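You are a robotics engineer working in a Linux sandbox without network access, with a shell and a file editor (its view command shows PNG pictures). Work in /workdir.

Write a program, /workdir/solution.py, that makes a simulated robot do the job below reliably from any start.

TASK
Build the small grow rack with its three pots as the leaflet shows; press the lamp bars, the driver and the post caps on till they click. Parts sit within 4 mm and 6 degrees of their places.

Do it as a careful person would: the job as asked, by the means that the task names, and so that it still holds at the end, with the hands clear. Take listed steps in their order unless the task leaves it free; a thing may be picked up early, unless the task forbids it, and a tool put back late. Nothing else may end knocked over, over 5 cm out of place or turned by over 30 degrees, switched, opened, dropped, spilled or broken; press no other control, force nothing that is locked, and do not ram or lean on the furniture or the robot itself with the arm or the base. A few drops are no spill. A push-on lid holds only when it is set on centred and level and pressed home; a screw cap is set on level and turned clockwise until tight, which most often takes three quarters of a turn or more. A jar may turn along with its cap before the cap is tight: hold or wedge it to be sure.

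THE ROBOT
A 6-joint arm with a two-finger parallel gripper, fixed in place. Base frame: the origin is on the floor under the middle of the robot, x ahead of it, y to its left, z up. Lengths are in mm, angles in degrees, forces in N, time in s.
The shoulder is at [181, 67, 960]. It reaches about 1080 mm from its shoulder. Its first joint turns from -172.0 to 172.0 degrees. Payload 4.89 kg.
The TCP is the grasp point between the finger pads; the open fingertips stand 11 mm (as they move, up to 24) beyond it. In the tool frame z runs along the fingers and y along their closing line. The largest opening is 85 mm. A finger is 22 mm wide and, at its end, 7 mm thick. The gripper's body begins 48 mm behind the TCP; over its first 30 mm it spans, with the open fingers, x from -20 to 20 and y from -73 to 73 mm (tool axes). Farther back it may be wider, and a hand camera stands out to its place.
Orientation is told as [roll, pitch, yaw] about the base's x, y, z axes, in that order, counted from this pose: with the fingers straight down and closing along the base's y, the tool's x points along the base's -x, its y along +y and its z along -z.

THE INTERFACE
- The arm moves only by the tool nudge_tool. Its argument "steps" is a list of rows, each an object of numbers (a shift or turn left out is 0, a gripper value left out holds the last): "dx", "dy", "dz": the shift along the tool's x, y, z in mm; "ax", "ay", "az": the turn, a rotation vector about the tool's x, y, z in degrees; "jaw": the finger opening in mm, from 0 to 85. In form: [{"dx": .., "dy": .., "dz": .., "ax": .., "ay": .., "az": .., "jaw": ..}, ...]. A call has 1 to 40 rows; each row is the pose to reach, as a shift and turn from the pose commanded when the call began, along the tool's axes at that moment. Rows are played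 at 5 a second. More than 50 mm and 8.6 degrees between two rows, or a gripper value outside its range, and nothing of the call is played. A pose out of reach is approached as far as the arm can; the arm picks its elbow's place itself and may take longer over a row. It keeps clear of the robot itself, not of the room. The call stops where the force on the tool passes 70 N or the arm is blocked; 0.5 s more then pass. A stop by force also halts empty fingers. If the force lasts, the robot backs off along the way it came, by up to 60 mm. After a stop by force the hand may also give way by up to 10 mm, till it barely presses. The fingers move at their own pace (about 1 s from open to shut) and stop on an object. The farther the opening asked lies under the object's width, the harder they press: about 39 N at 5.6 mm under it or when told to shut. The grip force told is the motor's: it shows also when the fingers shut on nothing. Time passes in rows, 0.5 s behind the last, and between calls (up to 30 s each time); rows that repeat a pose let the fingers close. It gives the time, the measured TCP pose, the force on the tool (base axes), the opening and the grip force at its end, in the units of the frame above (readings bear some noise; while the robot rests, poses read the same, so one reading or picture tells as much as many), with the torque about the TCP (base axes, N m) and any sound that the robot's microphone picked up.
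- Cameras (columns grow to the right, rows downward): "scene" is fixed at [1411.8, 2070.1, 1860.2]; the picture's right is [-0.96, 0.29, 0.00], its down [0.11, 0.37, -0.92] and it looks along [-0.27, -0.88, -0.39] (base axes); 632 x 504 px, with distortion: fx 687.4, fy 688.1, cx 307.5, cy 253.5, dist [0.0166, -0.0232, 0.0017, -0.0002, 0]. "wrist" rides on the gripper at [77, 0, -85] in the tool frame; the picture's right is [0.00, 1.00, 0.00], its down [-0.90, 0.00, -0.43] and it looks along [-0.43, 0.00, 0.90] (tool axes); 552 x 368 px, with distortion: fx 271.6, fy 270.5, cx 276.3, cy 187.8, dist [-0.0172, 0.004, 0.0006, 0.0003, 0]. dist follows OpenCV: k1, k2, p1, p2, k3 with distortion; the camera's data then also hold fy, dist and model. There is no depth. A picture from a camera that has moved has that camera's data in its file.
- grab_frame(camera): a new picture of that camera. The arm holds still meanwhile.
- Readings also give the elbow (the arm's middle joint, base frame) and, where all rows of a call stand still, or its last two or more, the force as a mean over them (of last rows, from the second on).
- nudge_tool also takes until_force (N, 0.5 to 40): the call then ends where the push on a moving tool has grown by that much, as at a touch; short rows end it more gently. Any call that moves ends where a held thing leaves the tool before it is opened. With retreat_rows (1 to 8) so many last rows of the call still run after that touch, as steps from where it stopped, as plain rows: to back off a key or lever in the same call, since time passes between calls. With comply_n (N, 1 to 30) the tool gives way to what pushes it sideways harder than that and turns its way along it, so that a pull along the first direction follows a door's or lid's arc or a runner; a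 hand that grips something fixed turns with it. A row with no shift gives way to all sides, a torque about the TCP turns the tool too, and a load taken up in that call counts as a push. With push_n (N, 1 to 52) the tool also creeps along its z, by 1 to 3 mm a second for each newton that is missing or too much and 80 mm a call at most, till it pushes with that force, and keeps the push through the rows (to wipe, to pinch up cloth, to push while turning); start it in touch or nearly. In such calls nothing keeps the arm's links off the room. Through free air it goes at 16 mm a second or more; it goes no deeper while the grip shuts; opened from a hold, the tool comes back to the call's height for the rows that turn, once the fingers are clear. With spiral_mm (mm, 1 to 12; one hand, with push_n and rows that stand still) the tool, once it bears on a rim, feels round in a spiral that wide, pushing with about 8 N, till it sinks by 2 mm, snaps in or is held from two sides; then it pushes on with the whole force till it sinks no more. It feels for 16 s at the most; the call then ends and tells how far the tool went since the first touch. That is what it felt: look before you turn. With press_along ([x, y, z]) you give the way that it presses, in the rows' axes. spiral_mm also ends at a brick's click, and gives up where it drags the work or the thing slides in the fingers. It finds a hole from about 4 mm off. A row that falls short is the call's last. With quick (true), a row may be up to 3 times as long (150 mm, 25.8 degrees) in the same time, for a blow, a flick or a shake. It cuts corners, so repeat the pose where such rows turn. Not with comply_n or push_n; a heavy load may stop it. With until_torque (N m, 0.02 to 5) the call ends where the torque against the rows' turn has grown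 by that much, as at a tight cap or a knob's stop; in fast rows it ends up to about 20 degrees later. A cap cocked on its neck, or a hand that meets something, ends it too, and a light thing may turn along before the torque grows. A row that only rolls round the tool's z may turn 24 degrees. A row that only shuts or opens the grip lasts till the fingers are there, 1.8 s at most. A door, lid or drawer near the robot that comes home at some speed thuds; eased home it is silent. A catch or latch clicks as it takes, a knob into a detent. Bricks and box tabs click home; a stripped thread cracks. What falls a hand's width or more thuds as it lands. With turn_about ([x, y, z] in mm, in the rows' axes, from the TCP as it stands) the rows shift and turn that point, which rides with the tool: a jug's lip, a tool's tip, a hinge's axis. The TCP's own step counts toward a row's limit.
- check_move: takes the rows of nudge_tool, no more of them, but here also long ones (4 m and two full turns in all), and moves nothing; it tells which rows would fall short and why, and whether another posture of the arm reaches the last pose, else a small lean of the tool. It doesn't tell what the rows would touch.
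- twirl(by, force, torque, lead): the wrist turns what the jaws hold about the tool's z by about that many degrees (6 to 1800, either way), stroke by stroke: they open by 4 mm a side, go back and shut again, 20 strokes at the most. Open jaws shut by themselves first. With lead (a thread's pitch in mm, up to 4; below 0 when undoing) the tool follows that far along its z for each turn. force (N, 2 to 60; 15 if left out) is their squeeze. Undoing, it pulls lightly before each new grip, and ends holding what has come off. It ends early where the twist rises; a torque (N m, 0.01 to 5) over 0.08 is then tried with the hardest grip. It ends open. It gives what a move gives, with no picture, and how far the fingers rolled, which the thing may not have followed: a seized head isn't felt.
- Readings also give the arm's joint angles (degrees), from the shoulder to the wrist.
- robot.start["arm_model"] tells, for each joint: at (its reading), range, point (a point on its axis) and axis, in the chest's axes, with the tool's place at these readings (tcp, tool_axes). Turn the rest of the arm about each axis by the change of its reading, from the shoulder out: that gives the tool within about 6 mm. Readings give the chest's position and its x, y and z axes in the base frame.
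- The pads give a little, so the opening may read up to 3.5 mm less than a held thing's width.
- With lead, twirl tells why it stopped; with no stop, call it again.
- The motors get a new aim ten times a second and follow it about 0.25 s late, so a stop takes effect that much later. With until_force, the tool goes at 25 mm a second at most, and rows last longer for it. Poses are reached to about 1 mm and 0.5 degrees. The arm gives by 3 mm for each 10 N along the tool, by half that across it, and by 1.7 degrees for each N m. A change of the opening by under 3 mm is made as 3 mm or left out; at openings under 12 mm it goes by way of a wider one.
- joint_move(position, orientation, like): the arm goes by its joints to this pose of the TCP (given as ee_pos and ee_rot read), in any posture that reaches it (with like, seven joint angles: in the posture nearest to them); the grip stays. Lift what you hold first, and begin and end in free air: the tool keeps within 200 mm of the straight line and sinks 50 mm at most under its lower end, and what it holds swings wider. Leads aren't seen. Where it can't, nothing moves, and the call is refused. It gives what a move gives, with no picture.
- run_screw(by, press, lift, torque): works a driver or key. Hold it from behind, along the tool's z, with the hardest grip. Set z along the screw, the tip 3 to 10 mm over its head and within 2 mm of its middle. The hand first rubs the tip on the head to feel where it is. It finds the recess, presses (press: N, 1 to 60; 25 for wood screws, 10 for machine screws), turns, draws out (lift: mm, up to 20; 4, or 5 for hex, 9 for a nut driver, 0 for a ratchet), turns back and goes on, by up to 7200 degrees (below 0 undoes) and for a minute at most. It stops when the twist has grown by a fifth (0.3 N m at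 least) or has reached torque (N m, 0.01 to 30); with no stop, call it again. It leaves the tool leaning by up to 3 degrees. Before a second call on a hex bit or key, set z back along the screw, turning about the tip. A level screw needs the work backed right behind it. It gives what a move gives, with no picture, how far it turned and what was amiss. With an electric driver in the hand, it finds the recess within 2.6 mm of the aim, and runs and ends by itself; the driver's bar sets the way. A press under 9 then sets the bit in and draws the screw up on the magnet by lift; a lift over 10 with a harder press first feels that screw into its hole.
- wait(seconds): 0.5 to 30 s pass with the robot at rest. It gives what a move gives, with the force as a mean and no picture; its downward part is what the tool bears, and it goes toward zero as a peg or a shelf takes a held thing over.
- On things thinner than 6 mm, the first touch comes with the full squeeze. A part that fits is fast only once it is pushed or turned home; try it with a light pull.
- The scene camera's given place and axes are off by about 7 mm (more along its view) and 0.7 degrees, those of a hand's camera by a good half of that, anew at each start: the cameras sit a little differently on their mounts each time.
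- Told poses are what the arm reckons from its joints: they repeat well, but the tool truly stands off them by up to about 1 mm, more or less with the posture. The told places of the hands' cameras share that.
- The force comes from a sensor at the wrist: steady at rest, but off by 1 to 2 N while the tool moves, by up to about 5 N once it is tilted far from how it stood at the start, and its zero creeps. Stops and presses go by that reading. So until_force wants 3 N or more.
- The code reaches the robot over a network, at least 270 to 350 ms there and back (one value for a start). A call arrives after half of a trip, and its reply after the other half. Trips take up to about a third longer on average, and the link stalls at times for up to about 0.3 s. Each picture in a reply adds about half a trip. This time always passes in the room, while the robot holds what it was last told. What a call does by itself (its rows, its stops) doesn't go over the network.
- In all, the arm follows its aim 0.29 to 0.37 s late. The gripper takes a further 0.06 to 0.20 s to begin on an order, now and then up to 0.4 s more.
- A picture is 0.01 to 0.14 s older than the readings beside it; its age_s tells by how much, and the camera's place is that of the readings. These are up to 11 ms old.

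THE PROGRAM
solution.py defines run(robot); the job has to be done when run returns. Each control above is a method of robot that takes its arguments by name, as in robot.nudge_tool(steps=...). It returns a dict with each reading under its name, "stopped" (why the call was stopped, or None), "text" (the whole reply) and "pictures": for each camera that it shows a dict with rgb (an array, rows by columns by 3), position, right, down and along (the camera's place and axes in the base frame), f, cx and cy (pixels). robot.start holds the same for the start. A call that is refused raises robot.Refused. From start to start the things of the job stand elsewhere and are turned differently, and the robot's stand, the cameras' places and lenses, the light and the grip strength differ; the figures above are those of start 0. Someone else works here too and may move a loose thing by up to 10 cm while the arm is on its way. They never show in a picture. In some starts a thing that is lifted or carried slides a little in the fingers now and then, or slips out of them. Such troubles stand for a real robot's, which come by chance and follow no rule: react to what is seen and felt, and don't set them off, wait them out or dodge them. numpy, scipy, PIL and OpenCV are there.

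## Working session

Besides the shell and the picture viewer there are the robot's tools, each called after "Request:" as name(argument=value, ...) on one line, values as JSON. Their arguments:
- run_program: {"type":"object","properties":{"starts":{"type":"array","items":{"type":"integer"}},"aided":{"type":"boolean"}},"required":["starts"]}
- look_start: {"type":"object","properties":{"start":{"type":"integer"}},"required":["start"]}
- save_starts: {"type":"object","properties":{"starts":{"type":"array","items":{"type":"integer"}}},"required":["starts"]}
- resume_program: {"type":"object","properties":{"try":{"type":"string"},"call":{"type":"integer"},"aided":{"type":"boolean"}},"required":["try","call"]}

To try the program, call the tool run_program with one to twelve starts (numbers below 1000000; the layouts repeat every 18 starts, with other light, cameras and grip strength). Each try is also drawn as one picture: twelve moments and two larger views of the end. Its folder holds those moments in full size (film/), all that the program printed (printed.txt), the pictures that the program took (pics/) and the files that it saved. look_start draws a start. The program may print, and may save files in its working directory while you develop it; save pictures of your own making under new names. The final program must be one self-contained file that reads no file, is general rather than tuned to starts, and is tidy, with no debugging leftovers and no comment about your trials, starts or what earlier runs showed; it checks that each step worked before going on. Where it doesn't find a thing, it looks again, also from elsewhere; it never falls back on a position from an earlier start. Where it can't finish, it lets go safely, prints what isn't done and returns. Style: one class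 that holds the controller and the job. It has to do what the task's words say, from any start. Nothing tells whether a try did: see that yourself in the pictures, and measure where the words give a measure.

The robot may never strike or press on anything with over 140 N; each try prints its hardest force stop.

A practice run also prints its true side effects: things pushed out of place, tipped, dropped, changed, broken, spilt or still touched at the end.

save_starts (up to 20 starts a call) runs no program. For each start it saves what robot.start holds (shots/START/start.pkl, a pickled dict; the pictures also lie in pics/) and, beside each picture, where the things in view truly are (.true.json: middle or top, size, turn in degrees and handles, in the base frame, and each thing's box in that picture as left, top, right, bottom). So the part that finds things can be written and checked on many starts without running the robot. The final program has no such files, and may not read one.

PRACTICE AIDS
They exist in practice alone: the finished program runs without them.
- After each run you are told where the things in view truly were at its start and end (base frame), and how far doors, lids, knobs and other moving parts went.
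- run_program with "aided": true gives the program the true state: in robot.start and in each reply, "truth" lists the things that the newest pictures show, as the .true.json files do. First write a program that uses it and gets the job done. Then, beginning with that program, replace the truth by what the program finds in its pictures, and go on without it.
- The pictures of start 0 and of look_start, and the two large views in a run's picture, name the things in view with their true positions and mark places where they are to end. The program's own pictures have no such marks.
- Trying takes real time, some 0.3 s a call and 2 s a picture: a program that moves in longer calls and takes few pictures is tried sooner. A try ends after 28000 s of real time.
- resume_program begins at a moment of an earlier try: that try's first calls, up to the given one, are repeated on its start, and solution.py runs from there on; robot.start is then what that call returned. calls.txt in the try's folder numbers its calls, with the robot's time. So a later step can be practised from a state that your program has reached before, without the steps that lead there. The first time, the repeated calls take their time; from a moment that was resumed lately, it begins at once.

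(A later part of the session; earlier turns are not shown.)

```bash
cd /workdir; cat src/c_vision.py src/d_setup.py
```

```text
    # ---------------------------------------------------------------- pictures

    @staticmethod
    def camera_pose(picture):
        pose = shift(*picture["position"])
        pose[:3, :3] = Rotation.from_matrix(np.c_[picture["right"], picture["down"], picture["along"]]).as_matrix()
        return pose

    def snap(self):
        reply = self.call(self.robot.grab_frame, camera="wrist")
        return self.make_view(reply["pictures"]["wrist"], self.reading["width"])

    def make_view(self, picture, opening):
        """An undistorted wrist picture with its camera and a mask of what the fingers leave free."""
        lens = np.array([[picture["f"], 0, picture["cx"]], [0, picture.get("fy", picture["f"]), picture["cy"]],
                         [0, 0, 1]])
        size = picture["rgb"].shape[1::-1]
        maps = cv2.initUndistortRectifyMap(lens, np.array(picture.get("dist", [0] * 5), float), None, lens, size,
                                           cv2.CV_32FC1)
        rgb = cv2.remap(picture["rgb"].astype(np.float32), *maps, cv2.INTER_CUBIC, borderMode=cv2.BORDER_REPLICATE)
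        view = SimpleNamespace(raw=cv2.GaussianBlur(rgb, (0, 0), 0.6), lens=lens, size=size,
                               told=self.camera_pose(picture), opening=opening)
        self.develop(view)
        return view

    def develop(self, view):
        """Applies the present white balance and camera calibration to a view."""
        view.pose = self.world @ view.told @ self.mount_error
        view.tool = self.world @ view.told @ inverse(self.mount)
        view.rgb = np.clip(view.raw * self.gain, 0, 255 * self.gain.min()).astype(np.float32)
        view.hsv = cv2.cvtColor(view.rgb, cv2.COLOR_RGB2HSV)
        view.hsv[..., 0] = (view.hsv[..., 0] + 20) % 360 - 20
        view.colours = {}
        fingers = self.paint(view, view.tool, finger_solids(view.opening))
        view.free = 1 - cv2.dilate(fingers, np.ones((self.finger_margin,) * 2, np.uint8)).astype(np.float32)

    @staticmethod
    def project(view, points, camera=None):
        local = apply(inverse(view.pose if camera is None else camera), points)
        return (local[..., :2] / np.maximum(local[..., 2:], 5.0)) * view.lens[[0, 1], [0, 1]] + view.lens[:2, 2]

    @staticmethod
    def drop(view, pixels, z):
        """Where the rays of these pixels meet the level plane at height z."""
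        flat = (np.asarray(pixels, float) - view.lens[:2, 2]) / view.lens[[0, 1], [0, 1]]
        rays = np.concatenate([flat, np.ones_like(flat[..., :1])], -1) @ view.pose[:3, :3].T
        return view.pose[:3, 3] + rays * (z - view.pose[2, 3]) / np.minimum(rays[..., 2:], -1e-3)

    @staticmethod
    def sample(image, pixels):
        pixels = np.asarray(pixels, np.float32)
        return cv2.remap(image, pixels[..., 0], pixels[..., 1], cv2.INTER_LINEAR)

    def paint(self, view, pose, solids):
        """The silhouette of convex solids."""
        mask = np.zeros(view.size[::-1], np.uint8)
        for solid in solids:
            pixels = np.clip(self.project(view, apply(pose, solid)), -4000, 4000)
            cv2.fillConvexPoly(mask, cv2.convexHull(np.round(pixels * 8).astype(np.int32)), 1, shift=3)
        return mask

    def colour(self, view, name):
        """How well each pixel fits a colour, from 0 to 1. Chrome is whatever stands out from the ground round it."""
        if name in view.colours:
            return view.colours[name]
        fit = np.ones(view.size[::-1], np.float32)
        if name == "chrome":
            mat, value = self.colour(view, "mat"), view.hsv[..., 2].clip(0, 255)
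            mat_round, value_round = (cv2.medianBlur(image.astype(np.uint8), 45) for image in (255 * mat, value))
            contrast = ramp(abs(np.log((value + 12) / (value_round + 12.0))), 0.2, 0.4)
            contrast = cv2.morphologyEx(contrast.astype(np.float32), cv2.MORPH_CLOSE, np.ones((5, 5), np.uint8))
            fit *= (1 - mat) * np.maximum(mat_round / 255, contrast)
        for channel, limits in zip(cv2.split(view.hsv), COLOURS.get(name, ())):
            if limits:
                fit *= ramp(channel, *limits[:2]) * ramp(channel, *limits[:1:-1])
        return view.colours.setdefault(name, fit)

    # ---------------------------------------------------------------- fitting shapes to pictures

    @staticmethod
    def stands(shape, pose):
        """Whether this is an upright post, which mirrors its surroundings and so has no colour of its own."""
        return shape is SHAPES["post"] and pose[2, 2] > 0.9

    def outline(self, view, pose, shape):
        """Points on a shape's edges in its own frame, their normals in the picture, and their signs.

        The sign 2 marks the silhouette of the shape's colour; its normals point outwards. Of a lying post only a
        band along its top is seen, as its flanks mirror the ground.
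        """
        solids = shape.solids
        if shape.colour == "chrome" and not self.stands(shape, pose):
            solids = [solids[0] * [0.72, 0.72, 1] + 2.2 * pose[2, :3], *solids[1:]]
        pixels = [self.project(view, apply(pose, solid)).astype(np.float32) for solid in solids]
        hulls = [cv2.convexHull(p, returnPoints=False)[:, 0] for p in pixels]
        rows = []
        for i, (solid, p, a) in enumerate(zip(solids, pixels, hulls)):
            b = np.roll(a, -1)
            sides = p[b] - p[a]
            lengths = np.linalg.norm(sides, axis=1) + 1e-6
            ends = np.cumsum(lengths)
            count = int(np.clip(ends[-1] / 4, 6, 120))
            along = (np.arange(count) + 0.5) * ends[-1] / count
            k = np.searchsorted(ends, along)
            rest = ((ends[k] - along) / lengths[k])[:, None]
            points = solid[a[k]] * rest + solid[b[k]] * (1 - rest)
            normals = sides[k, ::-1] * [1, -1] / lengths[k, None]
            outside = self.project(view, apply(pose, points)) + normals
            keep = np.ones(count, bool)
            for j, other in enumerate(pixels):
                if j != i and (other.min(0) < p.max(0) + 2).all() and (other.max(0) > p.min(0) - 2).all():
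                    keep &= [cv2.pointPolygonTest(other[hulls[j]], tuple(q), False) < 0 for q in outside]
            rows.append(np.c_[points, normals, np.full(count, 0 if self.stands(shape, pose) else 2)][keep])
        edges = shape.edges + [rim for normal, rim in shape.lids if pose[2, :3] @ normal > 0.8]
        if edges:
            edges = np.vstack(edges)
            points = edges[:, :3]
            step = self.project(view, apply(pose, points + edges[:, 3:6])) - self.project(view, apply(pose, points))
            normals = step[:, ::-1] * [-1, 1] / (np.linalg.norm(step, axis=1, keepdims=True) + 1e-6)
            rows.append(np.c_[points, normals, edges[:, 6]])
        rows = np.vstack(rows)
        return rows[:, :3], rows[:, 3:5], rows[:, 5]

    def match_edges(self, view, pose, shape, reach, screens, lenient):
        """Seeks each visible edge point along its normal: points, normals, pixels found and weights."""
        points, normals, signs = self.outline(view, pose, shape)
        pixels = self.project(view, apply(pose, points))
        seen = self.sample(view.free, pixels[:, None] + normals[:, None] * [[-2], [2]]).min(1) > 0.9
        if shape.veil:
            seen &= ~self.hidden(points, apply(inverse(pose), view.pose[:3, 3]), shape.veil)
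        if screens:
            seen &= ~self.hidden(apply(pose, points), view.pose[:3, 3], screens)
        points, normals, signs, pixels = points[seen], normals[seen], signs[seen, None], pixels[seen]
        if not seen.any():
            return points, normals, pixels, np.zeros(0)
        steps = np.arange(-reach - 2, reach + 2.1, 0.5)
        lines = pixels[:, None] + normals[:, None] * steps[:, None]
        rgb = self.sample(view.rgb, lines)
        change = rgb[:, 3:-5] - rgb[:, 5:-3]
        slope = np.linalg.norm(change, axis=2)
        fit = self.sample(self.colour(view, shape.colour), lines)
        kind = np.where(signs == 2, np.clip(fit[:, :-8] - fit[:, 8:], 0.45 * lenient, 1), signs * change.sum(2) >= 0)
        peak = np.pad((slope[:, 1:-1] >= slope[:, :-2]) & (slope[:, 1:-1] >= slope[:, 2:]), ((0, 0), (1, 1)))
        strength = kind * peak * ramp(slope, 3, 30) ** 0.5 * (self.sample(view.free, lines)[:, 4:-4] > 0.9)
        best = np.argmax(strength * slope ** 0.3 / (1 + (steps[4:-4] / reach) ** 2), 1).clip(1, slope.shape[1] - 2)
        rows = np.arange(len(best))
        before, at, after = (slope[rows, best + k] for k in (-1, 0, 1))
        offset = steps[4 + best] + np.clip(0.25 * (after - before) / (2 * at - before - after + 1e-6), -0.5, 0.5)
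        return points, normals, pixels + normals * offset[:, None], strength[rows, best]

    def adjust(self, views, shape, model, spread, reaches, screens=None, lenient=False):
        """Fits the numbers of a model to the edges in the views; gives them and the share of edges met.

        model(numbers, view) gives the shape's pose and the camera's; spread is each number's prior deviation.
        screens are obstacles that may hide edges. If lenient, edges of the wrong colour count too.
        """
        spread = np.array(spread, float)
        numbers = np.zeros(len(spread))

        def misses(values, found):
            out = []
            for view, (points, normals, pixels, _) in zip(views, found):
                pose, camera = model(values * spread, view)
                points = apply(pose, points)
                closeness = np.minimum(1.0, np.linalg.norm(points - camera[:3, 3], axis=1) / 180)
                out.append(closeness * np.sum((self.project(view, points, camera) - pixels) * normals, 1))
            return np.concatenate(out)

        for reach in reaches:
            found = []
            for view in views:
                pose, camera = model(numbers * spread, view)
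                found.append(self.match_edges(view, view.pose @ inverse(camera) @ pose, shape, reach, screens, lenient))
            strength = np.concatenate([[]] + [f[3] for f in found])
            if strength.sum() < 3:
                return numbers * spread, 0.0
            miss = misses(numbers, found)
            slopes = np.array([misses(numbers + step, found) - miss for step in np.eye(len(spread)) * 0.01]).T * 100
            change = np.zeros(len(spread))
            for scale in np.geomspace(reach, max(0.5, reach / 5), 6):
                weight = strength / (1 + ((miss + slopes @ change) / scale) ** 2) / max(1.0, scale)
                change = -np.linalg.solve(slopes.T @ (slopes * weight[:, None]) + np.eye(len(spread)),
                                          slopes.T @ (weight * miss) + numbers)
            numbers += change
        met = ramp(strength, 0.1, 0.5) * ramp(abs(miss + slopes @ change), 2.0, 0.7)
        return numbers * spread, met.mean()

    def fit(self, views, shape, pose, spread, reaches=(6, 4, 3, 3), axes=None, lenient=False):
        """Refines a pose; spread is for the shifts along and the turns about the axes (the world's by default)."""
        pivot = np.eye(4) if axes is None else axes.copy()
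        pivot[:3, 3] = apply(pose, shape.middle)
        rest = inverse(pivot) @ pose

        def moved(numbers):
            return pivot @ shift(*numbers[:3]) @ turn(numbers[3:]) @ rest

        itself = [part for part in self.parts if part.shape is shape
                  and np.linalg.norm(apply(part.pose, shape.middle) - pivot[:3, 3]) < 15]
        in_the_open = axes is not None or shape is SHAPES["base"] and len(self.parts) == 1
        screens = None if in_the_open else self.obstacles(itself, [])
        numbers, met = self.adjust(views, shape, lambda n, view: (moved(n), view.pose), spread, reaches, screens,
                                   lenient)
        return moved(numbers), met

    # ---------------------------------------------------------------- finding the rack, calibrating the camera

    def view_pose(self, target, distance, azimuth, slant):
        """The tool's pose from which the camera looks at a point, heading azimuth and slant off straight down."""
        own_slant = angle(self.mount[:3, 2], Z)
        pose = turn(Z, azimuth) @ turn(Y, own_slant - slant) @ DOWN
        return shift(*(target - apply(pose @ self.mount, distance * Z))) @ pose

    def look_at(self, target, distance, azimuth, slant):
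        """A list of one picture of a point, as nearly as asked as the arm and the room allow, or an empty list."""
        obstacles, balls = self.obstacles(), np.vstack([hand_balls(self.reading["width"]), hand_balls(85)])
        options = [(abs(a) * (slant + 4) / 1000 + abs(s) / 10 + abs(d) / 40, distance + d, azimuth + a, slant + s)
                   for a in range(-180, 180, 15) for s in (0, -10, 10, 20, 30) for d in (0, 30, 60, 100, 150, -70)]
        poses = (self.view_pose(np.array(target, float), *option) for _, *option in sorted(options) if option[0] > 140)
        poses = (pose for pose in poses if self.posture(pose) is not None and self.room(pose, balls, obstacles) >= 20
                 and self.in_sight(target, (pose @ self.mount)[:3, 3]))
        for pose in islice(poses, 8):
            route = self.find_route(pose)
            if route is not None:
                self.move(*route)
                self.set_jaw(85)
                return [self.snap()]
        return []

    def look(self, looks):
        """Pictures for some looks, each of point, distance, heading and slant."""
        views = [view for look in looks for view in self.look_at(*look)]
        if not views:
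            raise self.Failed("no place to look from")
        return views

    def in_sight(self, target, eye):
        """Whether nothing stands between the camera and the surroundings of a point."""
        points = target + box(-6, 6, -6, 6, 0, 0)[::2] + 20 * (eye - target) / np.linalg.norm(eye - target)
        near = [part for part in self.parts if np.linalg.norm(apply(part.pose, part.shape.middle) - target) < 25]
        return not self.hidden(points, eye, self.obstacles(near, [])).any()

    def balance_colours(self, views):
        """Scales the colours so that the mat has its usual one."""
        pixels = np.concatenate([view.raw[view.free > 0] for view in views])
        hue, saturation, value = cv2.cvtColor(np.maximum(pixels[None], 0), cv2.COLOR_RGB2HSV)[0].T
        on_mat = (abs(hue - 215) < 17) & (abs(saturation - 0.4) < 0.2) & (value > 75)
        if on_mat.sum() > 2000:
            self.gain = MAT_COLOUR / np.median(pixels[on_mat], 0)
        for view in views:
            self.develop(view)

    def from_above(self, view, image, area, z, cell):
        """An image of a view laid onto the level plane at z, rows along y, and where that is valid."""
        x, y = np.meshgrid(np.arange(area[0], area[1], cell), np.arange(area[2], area[3], cell))
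        pixels = self.project(view, np.dstack([x, y, np.full_like(x, z, float)]))
        return self.sample(image, pixels), self.sample(view.free, pixels) > 0.9

    def spot_base(self, views):
        """The rough pose of the base shelf: a white oblong of its size with the mat round it."""
        area, cell = (-1100, 1100, -1100, 1100), 4
        white, mat = (np.max([np.multiply(*self.from_above(view, self.colour(view, name), area,
                                                           USUAL_MAT_HEIGHT + 24, cell)) for view in views], 0)
                      for name in ("white", "mat"))
        white = cv2.morphologyEx((white > 0.5).astype(np.uint8), cv2.MORPH_OPEN,
                                 cv2.getStructuringElement(cv2.MORPH_ELLIPSE, (13, 13)))
        for contour in cv2.findContours(white, cv2.RETR_EXTERNAL, cv2.CHAIN_APPROX_SIMPLE)[0]:
            middle, sides, yaw = cv2.minAreaRect(contour)
            round_it = cv2.circle(np.zeros_like(white), tuple(map(int, middle)), 190 // cell, 1, 10)
            if (abs(np.sort(sides) * cell / [118, 245] - 1).max() < 0.25 and mat[round_it > 0].mean() > 0.3
                    and cv2.contourArea(contour) > 0.75 * np.prod(sides)):
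                pose = (shift(*(np.array(middle) * cell + area[::2]), USUAL_MAT_HEIGHT)
                        @ turn(Z, yaw + 90 * (sides[1] > sides[0])))
                return pose if pose[:2, 1] @ pose[:2, 3] > 0 else pose @ turn(Z, 180)
        return None

    def find_base(self):
        """Looks about in front of the robot until the base shelf is seen."""
        views, first = [], heading(self.tool[:3, 3])
        for slant, offsets in ((47, (-10, 10, 30)), (55, (50, 20, -10, -40)), (38, (-60, -30, 0, 30, 60, 90))):
            ahead = shift(480, 0, USUAL_MAT_HEIGHT + 295) @ turn(Y, angle(self.mount[:3, 2], Z) - slant) @ DOWN
            for offset in offsets:
                if self.posture(turn(Z, first + offset) @ ahead) is not None:
                    with suppress(self.Failed):
                        self.move(turn(Z, first + offset) @ ahead)
                views.append(self.snap())
            self.balance_colours(views)
            pose = self.spot_base(views)
            if pose is not None:
                pose, met = self.fit(views, SHAPES["base"], pose, (15, 15, 15, 0.01, 0.01, 4), (14, 10, 6, 4, 3))
                if met > 0.3:
                    return pose
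        raise self.Failed("the base shelf is nowhere to be seen")

    def fit_mount(self, views, height_spread):
        """Fits the camera's mount and the base shelf's pose together; the rack's frame follows the latter."""
        def model(numbers, view):
            return shift(*numbers[:3]) @ turn(Z, numbers[3]), view.pose @ shift(*numbers[4:7]) @ turn(numbers[7:])

        numbers, met = self.adjust(views, SHAPES["base"], model, (10, 10, height_spread, 3, 5, 5, 5, 0.6, 0.6, 0.6),
                                   (12, 8, 5, 3, 3, 2))
        self.world = inverse(shift(*numbers[:3]) @ turn(Z, numbers[3])) @ self.world
        self.mount_error = self.mount_error @ shift(*numbers[4:7]) @ turn(numbers[7:])
        for view in views:
            self.develop(view)
        return met

    def calibrate(self):
        """Sets up the rack's frame and the camera from views all round the base shelf and a touch on it."""
        self.world, self.mount_error = np.eye(4), np.eye(4)
        self.world = inverse(self.find_base())
        views = self.look((24 * Z, *side) for side in (
            (260, 90, 25), (250, 180, 22), (200, 120, 10), (200, 60, 40), (250, 0, 22), (190, 90, 25)))
        self.fit_mount(views, 10)
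        self.set_jaw(0)
        above = self.view_pose(np.zeros(3), 100, 90, angle(self.mount[:3, 2], Z))
        above[:3, 3] = 0, 0, 24 + tip_length(0) + 12
        self.travel(above)
        if not self.feel(-22 * Z, 4, 0.6):
            raise self.Failed("the base shelf isn't where it was seen")
        error = self.tool[2, 3] - tip_length(0) - 24
        self.move(shift(z=60) @ self.aim)
        self.world = shift(z=-error) @ self.world
        self.finger_margin = 7
        for view in views:
            self.develop(view)
        if self.fit_mount(views, 0.2) < 0.5:
            raise self.Failed("the camera can't be calibrated on the base shelf")
```

```bash
cd /workdir; cat src/e_find.py
```

```text
    # ---------------------------------------------------------------- finding the parts

    def mosaic(self, views, images, z, cell):
        """Images laid onto the bench's plan at height z, each spot taken from the cameras most nearly over it."""
        x, y = np.meshgrid(np.arange(*PLAN[:2], cell), np.arange(*PLAN[2:], cell))
        total, weights = 0.0, 1e-12
        for view, image in zip(views, images):
            laid, valid = self.from_above(view, image, PLAN, z, cell)
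            weight = valid / (1 + ((x - view.pose[0, 3]) ** 2 + (y - view.pose[1, 3]) ** 2) / 100 ** 2) ** 4
            total, weights = total + np.atleast_3d(laid) * weight[..., None], weights + weight[..., None]
        return (total / weights).astype(np.float32)

    def spot_long(self, views, shape, cell=2.0):
        """Rough poses of a long part, from how its plan matches the edges that are seen from above."""
        z, by_colour = shape.plan[0, 2], shape.plan_colour
        plan = self.mosaic(views, [self.colour(v, by_colour) if by_colour else v.rgb for v in views], z - 2, cell)
        slopes = np.atleast_3d(cv2.Sobel(plan, -1, 1, 0) + 1j * cv2.Sobel(plan, -1, 0, 1)) / 8
        field = slopes[..., 0] if by_colour else (slopes ** 2).sum(2)
        field = gaussian_filter(field / (abs(field) + (0.15 if by_colour else 60)), 1.0)
        spectrum = fft2(field.astype(np.complex64), (384, 768))
        best, yaws = np.zeros(field.shape), np.zeros(field.shape)
        for yaw in np.arange(0, 180, 1.5):
            points, along = apply(turn(Z, yaw), shape.plan[:, :3]), apply(turn(Z, yaw), shape.plan[:, 3:6])
            template = np.zeros(spectrum.shape, np.complex64)
            columns, rows = np.round(points[:, :2] / cell).astype(int).T
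            np.add.at(template, (rows, columns), (1j * along[:, 0] - along[:, 1]) ** (1 if by_colour else 2))
            score = ifft2(spectrum * fft2(template).conj()).real[:len(field), :field.shape[1]] / len(points)
            best, yaws = np.maximum(best, score), np.where(score > best, yaw, yaws)
        rows, columns = np.nonzero((best == maximum_filter(best, 7)) & (best > 0.12))
        poses = []
        for k in np.argsort(-best[rows, columns])[:40]:
            place = shift(PLAN[0] + cell * columns[k], PLAN[2] + cell * rows[k]) @ turn(Z, yaws[rows[k], columns[k]])
            poses += [self.lay(shape, place @ attitude) for attitude in shape.attitudes]
        return poses

    def spot_small(self, views, shape):
        """Rough poses of a small part, from the patches of its colour."""
        found = []
        for view in views:
            fit = self.colour(view, shape.colour) * view.free
            mask = cv2.morphologyEx((fit > 0.5).astype(np.uint8), cv2.MORPH_CLOSE, np.ones((5, 5), np.uint8))
            _, _, stats, middles = cv2.connectedComponentsWithStats(mask)
            for pixels, middle in zip(stats[1:, cv2.CC_STAT_AREA], middles[1:]):
                place = self.drop(view, middle, shape.height / 2)
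                area = pixels * (np.linalg.norm(place - view.pose[:3, 3]) / view.lens[0, 0]) ** 2
                if shape.area[0] < area < shape.area[1] and self.on_bench(place):
                    for group in shape.attitudes:
                        poses = [self.lay(shape, shift(*place) @ attitude) for attitude in group]
                        found.append(max((self.slide(view, shape, pose) for pose in poses), key=lambda item: item[0]))
        return [pose for score, pose in sorted(found, key=lambda item: -item[0]) if score > 0.15]

    def slide(self, view, shape, pose):
        """Shifts a pose level to where its silhouette matches the shape's colour best. Gives the match too."""
        middle = apply(pose, shape.middle)
        mask = self.paint(view, pose, shape.solids).astype(np.float32)
        left, top, width, height = cv2.boundingRect(mask.astype(np.uint8))
        if width == 0:
            return 0.0, pose
        pad, reach = 8, max(width, height) // 2
        mask = np.pad(mask[top:top + height, left:left + width], pad)
        kernel = mask - cv2.GaussianBlur(mask, (0, 0), 2.5)
        image = np.pad(self.colour(view, shape.colour), pad + reach)
        scores = cv2.matchTemplate(image[top:top + len(mask) + 2 * reach, left:left + mask.shape[1] + 2 * reach],
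                                   kernel, cv2.TM_CCORR) / np.sum(kernel * mask)
        _, score, _, at = cv2.minMaxLoc(scores)
        return score, shift(*(self.drop(view, self.project(view, middle) + at - reach, middle[2]) - middle)) @ pose

    @staticmethod
    def on_bench(place):
        return BENCH[0] < place[0] < BENCH[1] and BENCH[2] - 5 < place[1] < BENCH[3]

    @staticmethod
    def ground(points):
        """The height of the bench, the mat or the bars' rests under some points."""
        x, y = points[..., 0], points[..., 1]
        on_mat = (MAT[0] < x) & (x < MAT[1]) & (MAT[2] < y) & (y < MAT[3])
        return np.where(on_mat, np.where((abs(abs(x) - 70) < 6) & (abs(y + 157) < 42), 7.0, 0.0), BENCH_LEVEL)

    def set_down(self, shape, pose):
        """A pose moved up or down until the part just bears on what is under it."""
        points = apply(pose, shape.hull)
        return shift(z=np.max(self.ground(points) - points[:, 2])) @ pose

    def lay(self, shape, frame):
        """The pose of a part that bears on the ground, turned like a frame and with its middle over it."""
        return self.set_down(shape, frame @ shift(*-shape.middle))

    def seeing(self, views, points, most=3):
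        """The views that show most of some points, the nearest first."""
        views = [view for view in views if self.sample(view.free, self.project(view, [points])).mean() > 0.5]
        return sorted(views, key=lambda view: np.linalg.norm(view.pose[:3, 3] - points.mean(0)))[:most]

    def vacant(self, shape, pose, without=()):
        """Whether a part could lie there: on the bench, and not inside anything else."""
        core = np.pad(apply(pose, shape.core), ((0, 0), (0, 1)))
        return self.on_bench(apply(pose, shape.middle)) and self.clearance(core, self.obstacles(without, [])) > 2

    def candidates(self, views, shape, most, hints, near=None):
        """Poses in which the views show a kind of part and how well they fit, the best first.

        hints are poses in which such a part has been before. If near is given, only poses near that point count.
        """
        rough = (self.spot_small if shape.area else self.spot_long)(views, shape)
        fits = []
        for k, pose in enumerate(hints + [pose for pose in rough if self.vacant(shape, pose)]):
            middle = apply(pose, shape.middle)
            known = any(np.linalg.norm(apply(other, shape.hull) - apply(pose, shape.hull), axis=1).max() < 2
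                        for other, _ in fits)
            if len(fits) < most + len(hints) and not known and (near is None or np.linalg.norm(middle - near) < 25):
                tilt = 2 if shape.size > 40 else 8
                freedom = ((0.01,) * 6, (3,)) if self.stands(shape, pose) else ((6, 6, 3, tilt, tilt, 6), (7, 4, 3, 3))
                fitted, met = self.fit(self.seeing(views, apply(pose, shape.core)), shape, pose, *freedom)
                met -= self.afloat(shape, fitted) * (pose[2, 3] < 15 or k >= len(hints))
                fits.append((fitted, met + 0.15 * self.stands(shape, pose)))
        dbg('candidates', *[x for f in sorted(fits, key=lambda item: -item[1])[:most // 6 + 2] for x in f])
        return sorted(fits, key=lambda item: -item[1])

    @staticmethod
    def rolled(shape, pose, degrees):
        return pose @ shift(*shape.middle) @ turn(X, degrees) @ shift(*-shape.middle)

    def afloat(self, shape, pose):
        """How much it speaks against a pose that the part wouldn't bear on the ground in it."""
        return 0.2 * ramp(abs(self.set_down(shape, pose)[2, 3] - pose[2, 3]), 1, 4.5)

    def detect(self, views, name, hints, strictness=1.0):
        """Adds the parts of a kind that the views show and that aren't known yet."""
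        shape, built = SHAPES[name], [part for part in self.parts if part.built_in and part.name != name]
        for pose, met in self.candidates(views, shape, 12 * self.lacking(name), hints) if self.lacking(name) else ():
            letdowns = sum(other is shape and np.linalg.norm(apply(pose, shape.middle) - place) < 20
                           for other, place in self.phantoms)
            if (self.lacking(name) and met > shape.sure * self.strictness * (strictness + 0.25 * letdowns)
                    and self.vacant(shape, pose, built if pose[2, 3] > 15 else ())):
                self.add_part(name, pose)

    def add_part(self, name, pose, built_in=False):
        self.parts.append(SimpleNamespace(name=name, shape=SHAPES[name], pose=pose, grip=None, built_in=built_in))
        return self.parts[-1]

    def loose(self, name=None):
        return [part for part in self.parts if not part.built_in and name in (None, part.name)]

    def lacking(self, name):
        return PARTS[name] - sum(part.name == name for part in self.parts)

    def forget(self, *parts):
        self.parts = [part for part in self.parts if not any(part is other for other in parts)]

    def survey(self):
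        """Looks over the bench unless it is charted, and again from other sides while a part is missing."""
        if not self.uncharted:
            return
        views = self.look([((x, -90, 0), 360, 90, 18) for x in (420, 210, 0, -210, -420)] + [HOLDER_LOOK])
        self.background = self.map_background(views)
        before = self.loose()
        self.forget(*before)
        for looks, strictness in zip(((), *FURTHER_LOOKS), (1.2, 1.1, 1.0)):
            if any(self.lacking(name) for name in PARTS):
                views += [view for x, y, azimuth in looks for view in self.look_at((x, y, 0), 320, azimuth, 25)]
                for name in PARTS:
                    hints = [shift(x, y) for x, y in HOLDER] * (name == "post")
                    self.detect(views, name, hints + [part.pose for part in before if part.name == name], strictness)
        self.uncharted = []
        dbg('parts', *[x for part in self.parts for x in (part.name, part.pose)])

    def map_background(self, views):
        """Blocks for the leaflet and the cloth, from where broad white begins behind the mat."""
        cell = 4
        white = self.mosaic(views, [self.colour(view, "white") for view in views], BENCH_LEVEL, cell)[..., 0] > 0.6
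        white[:(MAT[3] + 8 - PLAN[2]) // cell] = False
        white = cv2.morphologyEx(white.astype(np.uint8), cv2.MORPH_CLOSE, np.ones((3, 3), np.uint8))
        white = cv2.morphologyEx(white, cv2.MORPH_OPEN, np.ones((5, 9), np.uint8))
        blocks = [block(*BENCH[:2], 250, 440, 0, 330)]
        for column in range(0, white.shape[1], 10):
            rows = np.nonzero(white[:, column:column + 10].any(1))[0]
            if len(rows):
                x, y = PLAN[0] + column * cell, PLAN[2] + rows[0] * cell
                blocks += [block(x, x + 10 * cell, y + back, 440, BENCH_LEVEL, top)
                           for back, top in ((0, 35), (18, 110), (58, 330))]
        return blocks
```

```bash
cd /workdir; cat src/f_handle.py; cat dev/job_drop.py
```

```text
    # ---------------------------------------------------------------- measuring a part

    def look_round(self, shape, pose, azimuths=(35, 145), slant=30):
        point = apply(pose, shape.middle + 50 * Z * self.stands(shape, pose))
        return self.look((point, 140 + 0.45 * shape.size, azimuth, slant) for azimuth in azimuths)

    def inspect(self, part):
        """Finds a loose part anew in close pictures."""
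        shape, middle = part.shape, apply(part.pose, part.shape.middle)
        views = self.look_round(shape, part.pose)
        if not self.stands(shape, part.pose):
            views += self.look_at(middle, 140 + 0.3 * shape.size, 110, 0)
        self.forget(part)
        (pose, met), *_ = self.candidates(views, shape, 8, [part.pose], middle)
        if met < shape.sure * self.strictness:
            self.phantoms.append((shape, middle))
            raise self.Failed(f"the {part.name} isn't where it was seen")
        self.parts.append(part)
        part.pose = pose if self.stands(shape, pose) else self.orient(views, shape, pose)
        if angle(part.pose[:3, 2], Z) > 60:
            side = heading(part.pose[:3, 1] if abs(part.pose[2, 1]) < 0.5 else part.pose[:3, 2])
            views += self.look_round(shape, part.pose, side + np.arange(0, 360, 90 if shape.area else 180), 45)
            part.pose = self.orient(views, shape, part.pose)
        dbg('INSPECT', part.name, part.pose)

    def refine(self, views, shape, pose):
        """Fits a loose part's pose closely; one that stands on level ground is taken to stand level."""
        pose, met = self.fit(views, shape, pose, (3, 3, 3, 5, 5, 4), (6, 4, 3, 3))
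        level = self.set_down(shape, shift(*pose[:3, 3]) @ turn(Z, heading(pose[:3, 0])))
        if angle(pose[:3, 2], Z) < 8 and abs(level[2, 3] - pose[2, 3]) < 5:
            level, level_met = self.fit(views, shape, level, (2, 2, 0.3, 0.05, 0.05, 2), (4, 3, 3))
            if level_met > met - 0.06:
                return level, level_met
        return pose, met

    def orient(self, views, shape, pose):
        """Of the like-looking ways that a part may lie, the one that its outline, height and patterns agree with."""
        def likelihood(option):
            return option[1] - self.afloat(shape, option[0]) + 0.15 * self.pattern_match(views, shape, option[0])

        options = [self.refine(views, shape, pose)]
        options += [self.refine(views, shape, self.rolled(shape, options[0][0], roll)) for roll in shape.rolls]
        dbg('ORIENT', *[x for pose, met in options for x in (pose, met, self.pattern_match(views, shape, pose), likelihood((pose, met)))])
        return max((option for option in options if option[0][2, 2] > -0.7 or shape.area), key=likelihood)[0]

    def pattern_match(self, views, shape, pose):
        """How well the faces that should be plain or patterned are so, from -1 to 1."""
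        total, weights = 0.0, 0.5
        for view in views:
            for side in shape.faces:
                points = apply(pose, side.points)
                facing = np.cos(np.radians(angle(pose[:3, :3] @ side.normal, view.pose[:3, 3] - points.mean((0, 1)))))
                pixels = self.project(view, points)
                glaring = self.sample(view.raw.min(2), pixels).mean(0) > 240
                seen = (self.sample(view.free, pixels).min(0) > 0.9) & ~glaring
                if facing > 0.35 and seen.mean() > 0.4:
                    rgb = self.sample(view.rgb, pixels)[:, seen]
                    values = rgb.max(2) + 1
                    if side.dots:
                        contrast = np.ptp(np.percentile(((rgb[..., 0] - rgb[..., 2]) / values).max(0), (20, 90)))
                    else:
                        contrast = np.percentile(np.ptp(values, axis=0) / values.max(0), 65)
                    total += facing * side.sign * np.clip(1.5 * (contrast / side.contrast - 1), -1, 1)
                    weights += facing
        return total / weights

    def review_grip(self, bumped=False):
        """Measures how the held part sits in the fingers, where it may have slid, or swung if it was bumped."""
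        part, shape = self.held, self.held.shape
        self.check_hold()
        view = self.snap()
        down, pads = -view.tool[2, :3] * [1, 0, 1], shift(z=tip_length(part.width) - 6)
        slips = [shift(*down * slide) for slide in shape.slides]
        slips += [pads @ turn(Y, swing) @ inverse(pads) for swing in shape.swings if bumped]
        axes, options = view.tool @ turn(Y, heading(part.taken[[2, 0], 2] + (1e-3, 0))), []
        guesses = [(0, 1, part.taken), (0.04, 1, part.grip)] + [(0.12, 2, slip @ part.taken) for slip in slips]
        for doubt, looseness, guess in guesses:
            spread = np.array(part.plan.grip.play or shape.play) * looseness
            pose, met = self.fit([view], shape, view.tool @ guess, spread, (5, 3, 3), axes, True)
            options.append((met - doubt, inverse(view.tool) @ pose))
        part.grip = max(options, key=lambda option: option[0])[1]
        dbg('GRIP', part.name, part.grip[:3, 3] - part.taken[:3, 3], rotation_vector(part.grip @ inverse(part.taken)), np.array([o[0] for o in options]))

    def check_hold(self):
        if self.reading["width"] < self.held.width - max(1.5, 0.2 * self.held.width):
            raise self.Failed(f"the {self.held.name} has slipped out")

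    # ---------------------------------------------------------------- choosing a grip

    def strain(self, pose, grip, obstacles, lift, bearable=np.inf):
        """The cost of taking or leaving something with the tool at a pose, and the opening to do it with."""
        best, margin = (np.inf, None), 0.5 - 8 * (1 - self.strictness)
        awkward = angle(pose[:3, 2], -Z) / 15 + abs(heading(pose[:3, 0]) % 360 - 270) / 200
        awkward += 4 * sum(np.linalg.norm((pose - snag)[:3] * [20, 20, 20, 1]) < 4 for snag in self.snags)
        if pose[2, 2] > -0.5 or awkward > bearable or any(
                self.posture(end) is None for end in (pose, pose @ shift(z=-grip.hover), shift(z=lift) @ pose)):
            return best
        shut = np.vstack([carry(pose, hand_balls(grip.width)), self.posture(pose)])
        if any(self.clearance(shut + [0, 0, z, 0], obstacles) < margin for z in np.linspace(0, lift, 4)):
            return best
        for gap in (8, 5, 3):
            opening = min(grip.width + 2 * gap, 85)
            way_in = [carry(pose @ shift(z=-back), hand_balls(opening)) for back in np.linspace(0, grip.hover, 3)]
            if awkward + (8 - gap) / 4 < min(best[0], bearable):
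                gaps = np.r_[self.gaps(shut, obstacles), self.gaps(np.vstack(way_in), obstacles)]
                if gaps.min() > margin:
                    tightness = (8 - gap) / 4 + 2 * ramp(gaps.min(), 3, 0) + np.sum(ramp(gaps, 8, 0) ** 2) / 10
                    best = min(best, (awkward + tightness, opening))
        return best

    def best_turn(self, shape, poses, grip, obstacles, lift):
        """Of some poses of a part and their like-looking turns, the best for a grip: cost, opening and pose."""
        best = np.inf, None, None
        options = [pose @ like for pose in poses for like in shape.turns if abs((pose @ like @ grip.pose)[2, 1]) < 0.8]
        for pose in sorted(options, key=lambda pose: (pose @ grip.pose)[1, 0]):
            cost, opening = self.strain(pose @ grip.pose, grip, obstacles, lift, best[0])
            if cost < best[0]:
                best = cost, opening, pose
        return best

    @staticmethod
    def lift(shape):
        """How far a part goes straight up before it is carried off."""
        return 20 if shape.height < 100 else 40

    def takes(self, shape, pose, grips, obstacles):
        """The ways to take a part at a pose, the best first."""
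        ways = []
        for grip in grips:
            cost, opening, start = self.best_turn(shape, [pose], grip, obstacles, self.lift(shape))
            if cost < np.inf:
                ways.append(SimpleNamespace(cost=cost + grip.cost, grip=grip, start=start, opening=opening))
        return sorted(ways, key=lambda way: way.cost)

    def plan(self, part, takes, goals, lift):
        """The best of some ways to take a part that also brings it to one of some goals, or None."""
        obstacles, best = self.obstacles([part]), None
        for take in takes:
            if best is None or take.cost < best.total:
                cost, release, end = self.best_turn(part.shape, goals, take.grip, obstacles, lift)
                if take.cost + cost < (best.total if best else np.inf):
                    best = SimpleNamespace(**vars(take), total=take.cost + cost, end=end, release=release)
        return best

    def handy(self, part, pose):
        """Whether a part at a pose will be easy to take or to right, even beside the finished rack."""
        shape, tilt = part.shape, angle(pose[:3, 2], Z)
        grips = shape.grips + [grip for grip in shape.spare_grips if grip.slant < tilt - 20 or part.name == "bar"]
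        takes = self.takes(shape, pose, grips, self.obstacles([part, *self.loose("post")], FINISHED_RACK))
        return bool(takes) and takes[0].cost < (4 if tilt < 45 else 10)

    def plan_relay(self, part):
        """The best way to bring a part to a free spot on the mat, as nearly upright as can be, or None."""
        shape, tilt = part.shape, angle(part.pose[:3, 2], Z)
        takes = self.takes(shape, part.pose, shape.grips + shape.spare_grips, self.obstacles([part]))
        obstacles = self.obstacles([part], FINISHED_RACK)
        spots = [np.array([x, y, 0.0]) for x in range(MAT[0] + 37, MAT[1], 30) for y in range(MAT[2] + 33, 60, 30)]
        spots.sort(key=lambda spot: np.linalg.norm(spot - part.pose[:3, 3]))
        rests = [turn(X, rest) for rest in shape.rests if rest == 0 or abs(rest) < tilt - 30]
        if tilt > 45:
            rests.append(shift(*-part.pose[:3, 3]) @ part.pose)
        for rest in rests if takes else ():
            lean = angle(rest[:3, 2], Z)
            falls = 10 < lean < 60
            plans, tried = [], 0
            for spot in spots:
                goals = (self.lay(shape, shift(*spot) @ turn(Z, yaw) @ rest)
                         for yaw in range(0, 360 if lean else 360 // len(shape.turns), 30))
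                goals = [shift(z=3 * falls) @ goal for goal in goals if self.has_room(shape, goal, obstacles)]
                goals = [goal for goal in goals if falls or self.handy(part, goal)]
                if goals:
                    tried += 1
                    plans += filter(None, [self.plan(part, takes, goals, 30)])
                if tried > 30 or len(plans) > 3:
                    break
            if plans:
                return min(plans, key=lambda plan: plan.total)
        return None

    def has_room(self, shape, pose, obstacles):
        """Whether a part would lie steady at a pose, with free space all round it."""
        points = apply(pose, shape.hull[::3])
        ground = self.ground(points + [[[-8, -8, 0]], [[8, 8, 0]]])
        if ground.max() != 0 or ground.min() < 0 and not shape.bridges or points[:, 1].min() < BENCH[2] + 20:
            return False
        points[:, 2] = 22
        return self.clearance(np.c_[points, np.full(len(points), 20)], obstacles) > 0

    # ---------------------------------------------------------------- taking and leaving

    def pick(self, part, plan):
        """Takes a part and lifts it."""
        dbg('PLAN', plan.total, plan.grip.pose, plan.start, plan.end, plan.opening, plan.release)
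        target = plan.start @ plan.grip.pose
        self.set_jaw(plan.opening)
        self.travel(target @ shift(z=-plan.grip.hover))
        if not self.stands(part.shape, part.pose):
            pose, met = self.fit([self.snap()], part.shape, plan.start, (2, 2, 0.3, 0.1, 0.1, 1), (8, 4, 3))
            dbg('HOVER', part.name, plan.start, pose, met)
            if met < 0.4 * part.shape.sure:
                raise self.Failed(f"the {part.name} has been moved")
        if all(self.feel(target[:3, 3] - self.aim[:3, 3], 6, step) for step in (4, 2)):
            self.snags.append(target)
            raise self.Failed(f"the fingers met something on their way to the {part.name}")
        self.set_jaw(0)
        if abs(self.reading["width"] - plan.grip.width) > min(4, 0.6 * plan.grip.width):
            self.snags.append(target)
            raise self.Failed(f"the fingers missed the {part.name}")
        nominal = inverse(plan.grip.pose)
        offset = apply(inverse(self.tool), target[:3, 3]) * [1, 0, 1]
        part.grip = part.taken = shift(*offset) @ nominal
        self.held, part.width, part.plan = part, self.reading["width"], plan
        self.move(shift(z=self.lift(part.shape)) @ self.aim, step=8)
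        self.review_grip()
        sag = self.lift(part.shape) - self.height_over(plan.start)
        if sag > 5:
            self.move(shift(z=sag) @ self.aim, step=8)

    def height_over(self, goal):
        return apply(self.tool @ self.held.grip, self.held.shape.middle)[2] - apply(goal, self.held.shape.middle)[2]

    def insert(self, goal, entry, clicks=False):
        """Lowers the held part into its place; entry is the height over it at which it may meet a rim."""
        part = self.held
        self.travel(shift(z=entry + 25) @ goal @ inverse(part.grip))
        self.clicked = False
        for k, (x, y, slack) in enumerate(PROBES):
            self.review_grip(bumped=k > 0)
            self.move(shift(x, y, entry + 6) @ goal @ inverse(part.grip), step=10)
            self.feel(-(entry + 12) * Z, 6, 1.5)
            dbg('DOWN', part.name, inverse(goal) @ self.tool @ part.grip)
            if clicks and self.height_over(goal) < entry - 1.5 + 2 * slack:
                self.press(self.height_over(goal) + 2)
                dbg('PRESS', part.name, inverse(goal) @ self.tool @ part.grip, self.clicked)
            elif 3 < self.height_over(goal) < entry - 4:
                self.feel(-(self.height_over(goal) + 6) * Z, 14, 1.5)
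                dbg('DOWN2', part.name, inverse(goal) @ self.tool @ part.grip)
            self.check_hold()
            if self.height_over(goal) < 3 + slack * (not clicks) or clicks and self.clicked:
                return
            self.move(shift(z=entry + 8 - self.height_over(goal)) @ self.aim, step=8)
        raise self.Failed(f"the {part.name} won't go into its place")

    def press(self, way):
        """Presses down over a way, harder and harder, until a click is heard."""
        bottom = self.tool[2, 3] - way
        for force in (14, 24, 38):
            if not self.clicked:
                self.feel((bottom - 0.35 * force - self.aim[2, 3]) * Z, force, 1)
                dbg('STAGE', force, self.tool[2, 3] - bottom, self.clicked)

    def press_home(self, part):
        """Presses a part that lies in its place with the shut fingers until it clicks."""
        reach = part.shape.core[-1, 0]
        tips = grips(0, part.shape.height + 2)
        for x in (0, reach * 0.8, -reach * 0.8) if reach > 30 else (0, 0):
            takes = self.takes(part.shape, part.pose @ shift(x), tips, self.obstacles([part]))
            if takes and not self.clicked:
                above = shift(z=10) @ takes[0].start @ takes[0].grip.pose
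                self.set_jaw(0)
                self.travel(above)
                self.press(18)
                dbg('FINGER', part.name, self.tool, self.clicked)
                self.move(shift(z=30) @ above, step=15)
        if not self.clicked:
            raise self.Failed(f"the {part.name} hasn't clicked")

    def put_down(self, goal):
        """Lowers the held part until it bears on the mat."""
        part = self.held
        self.travel(shift(z=30) @ goal @ inverse(part.grip))
        self.review_grip()
        self.move(shift(z=12) @ goal @ inverse(part.grip), step=10)
        self.feel(-20 * Z, 4, 1.5)
        dbg('PUT', part.name, goal, self.tool @ part.grip)

    def let_go(self, opening):
        """Opens the fingers and draws them back; from a part that is to fall over they go nearly level."""
        part, self.held = self.held, None
        part.pose = self.tool @ part.grip
        self.set_jaw(opening)
        back = -part.plan.grip.hover * self.aim[:3, 2]
        if 25 < angle(part.pose[:3, 2], Z) < 60:
            self.move(shift(*back[:2], 3) @ self.aim, step=4)
            back = back[2] * Z
        self.move(shift(*back) @ self.aim, step=8)

DROP = {'post': 0.3, 'collar': 0.25, 'cap': 0.25, 'bar': 0.4, 'driver': 0.5, 'frame': 0.3, 'tray': 0.3, 'kale pot': 0.3, 'shiso pot': 0.3, 'radish pot': 0.3}
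def job(b, rec):
    rng = np.random.default_rng(int(rec.start['pictures']['wrist']['rgb'].sum()) + SALT)
    travel, pick, state = b.travel, b.pick, dict(armed=False, step=None)
    def pick2(part, plan):
        pick(part, plan)
        state['armed'] = state['step'] != len(b.done) and plan.end[2, 3] > 4 and angle(plan.end[:3, 2], Z) < 5 and rng.random() < DROP[part.name]
        if plan.end[2, 3] > 4 and angle(plan.end[:3, 2], Z) < 5: state['step'] = len(b.done)
    def travel2(goal):
        if not (b.held and state['armed']): return travel(goal)
        state['armed'] = False
        route = b.find_route(goal)
        if route is None: return travel(goal)
        poses, start = [], b.aim
        for stop in route:
            poses += b.between(start, stop, 15); start = stop
        way = np.cumsum(np.linalg.norm(np.diff([b.aim] + poses, axis=0)[:, :3, 3], axis=1))
        k = int(np.searchsorted(way, rng.uniform(10, 110)))
        b.move(*poses[:k + 1][-1:], step=30)
        dbg('DROPPED', b.held.name, b.tool @ b.held.grip)
        b.set_jaw(b.reading['width'] + 12); b.set_jaw(0)
        raise b.Failed(f'drop {b.held.name}')
    b.pick, b.travel = pick2, travel2
    b.build()
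SALT = 0
```

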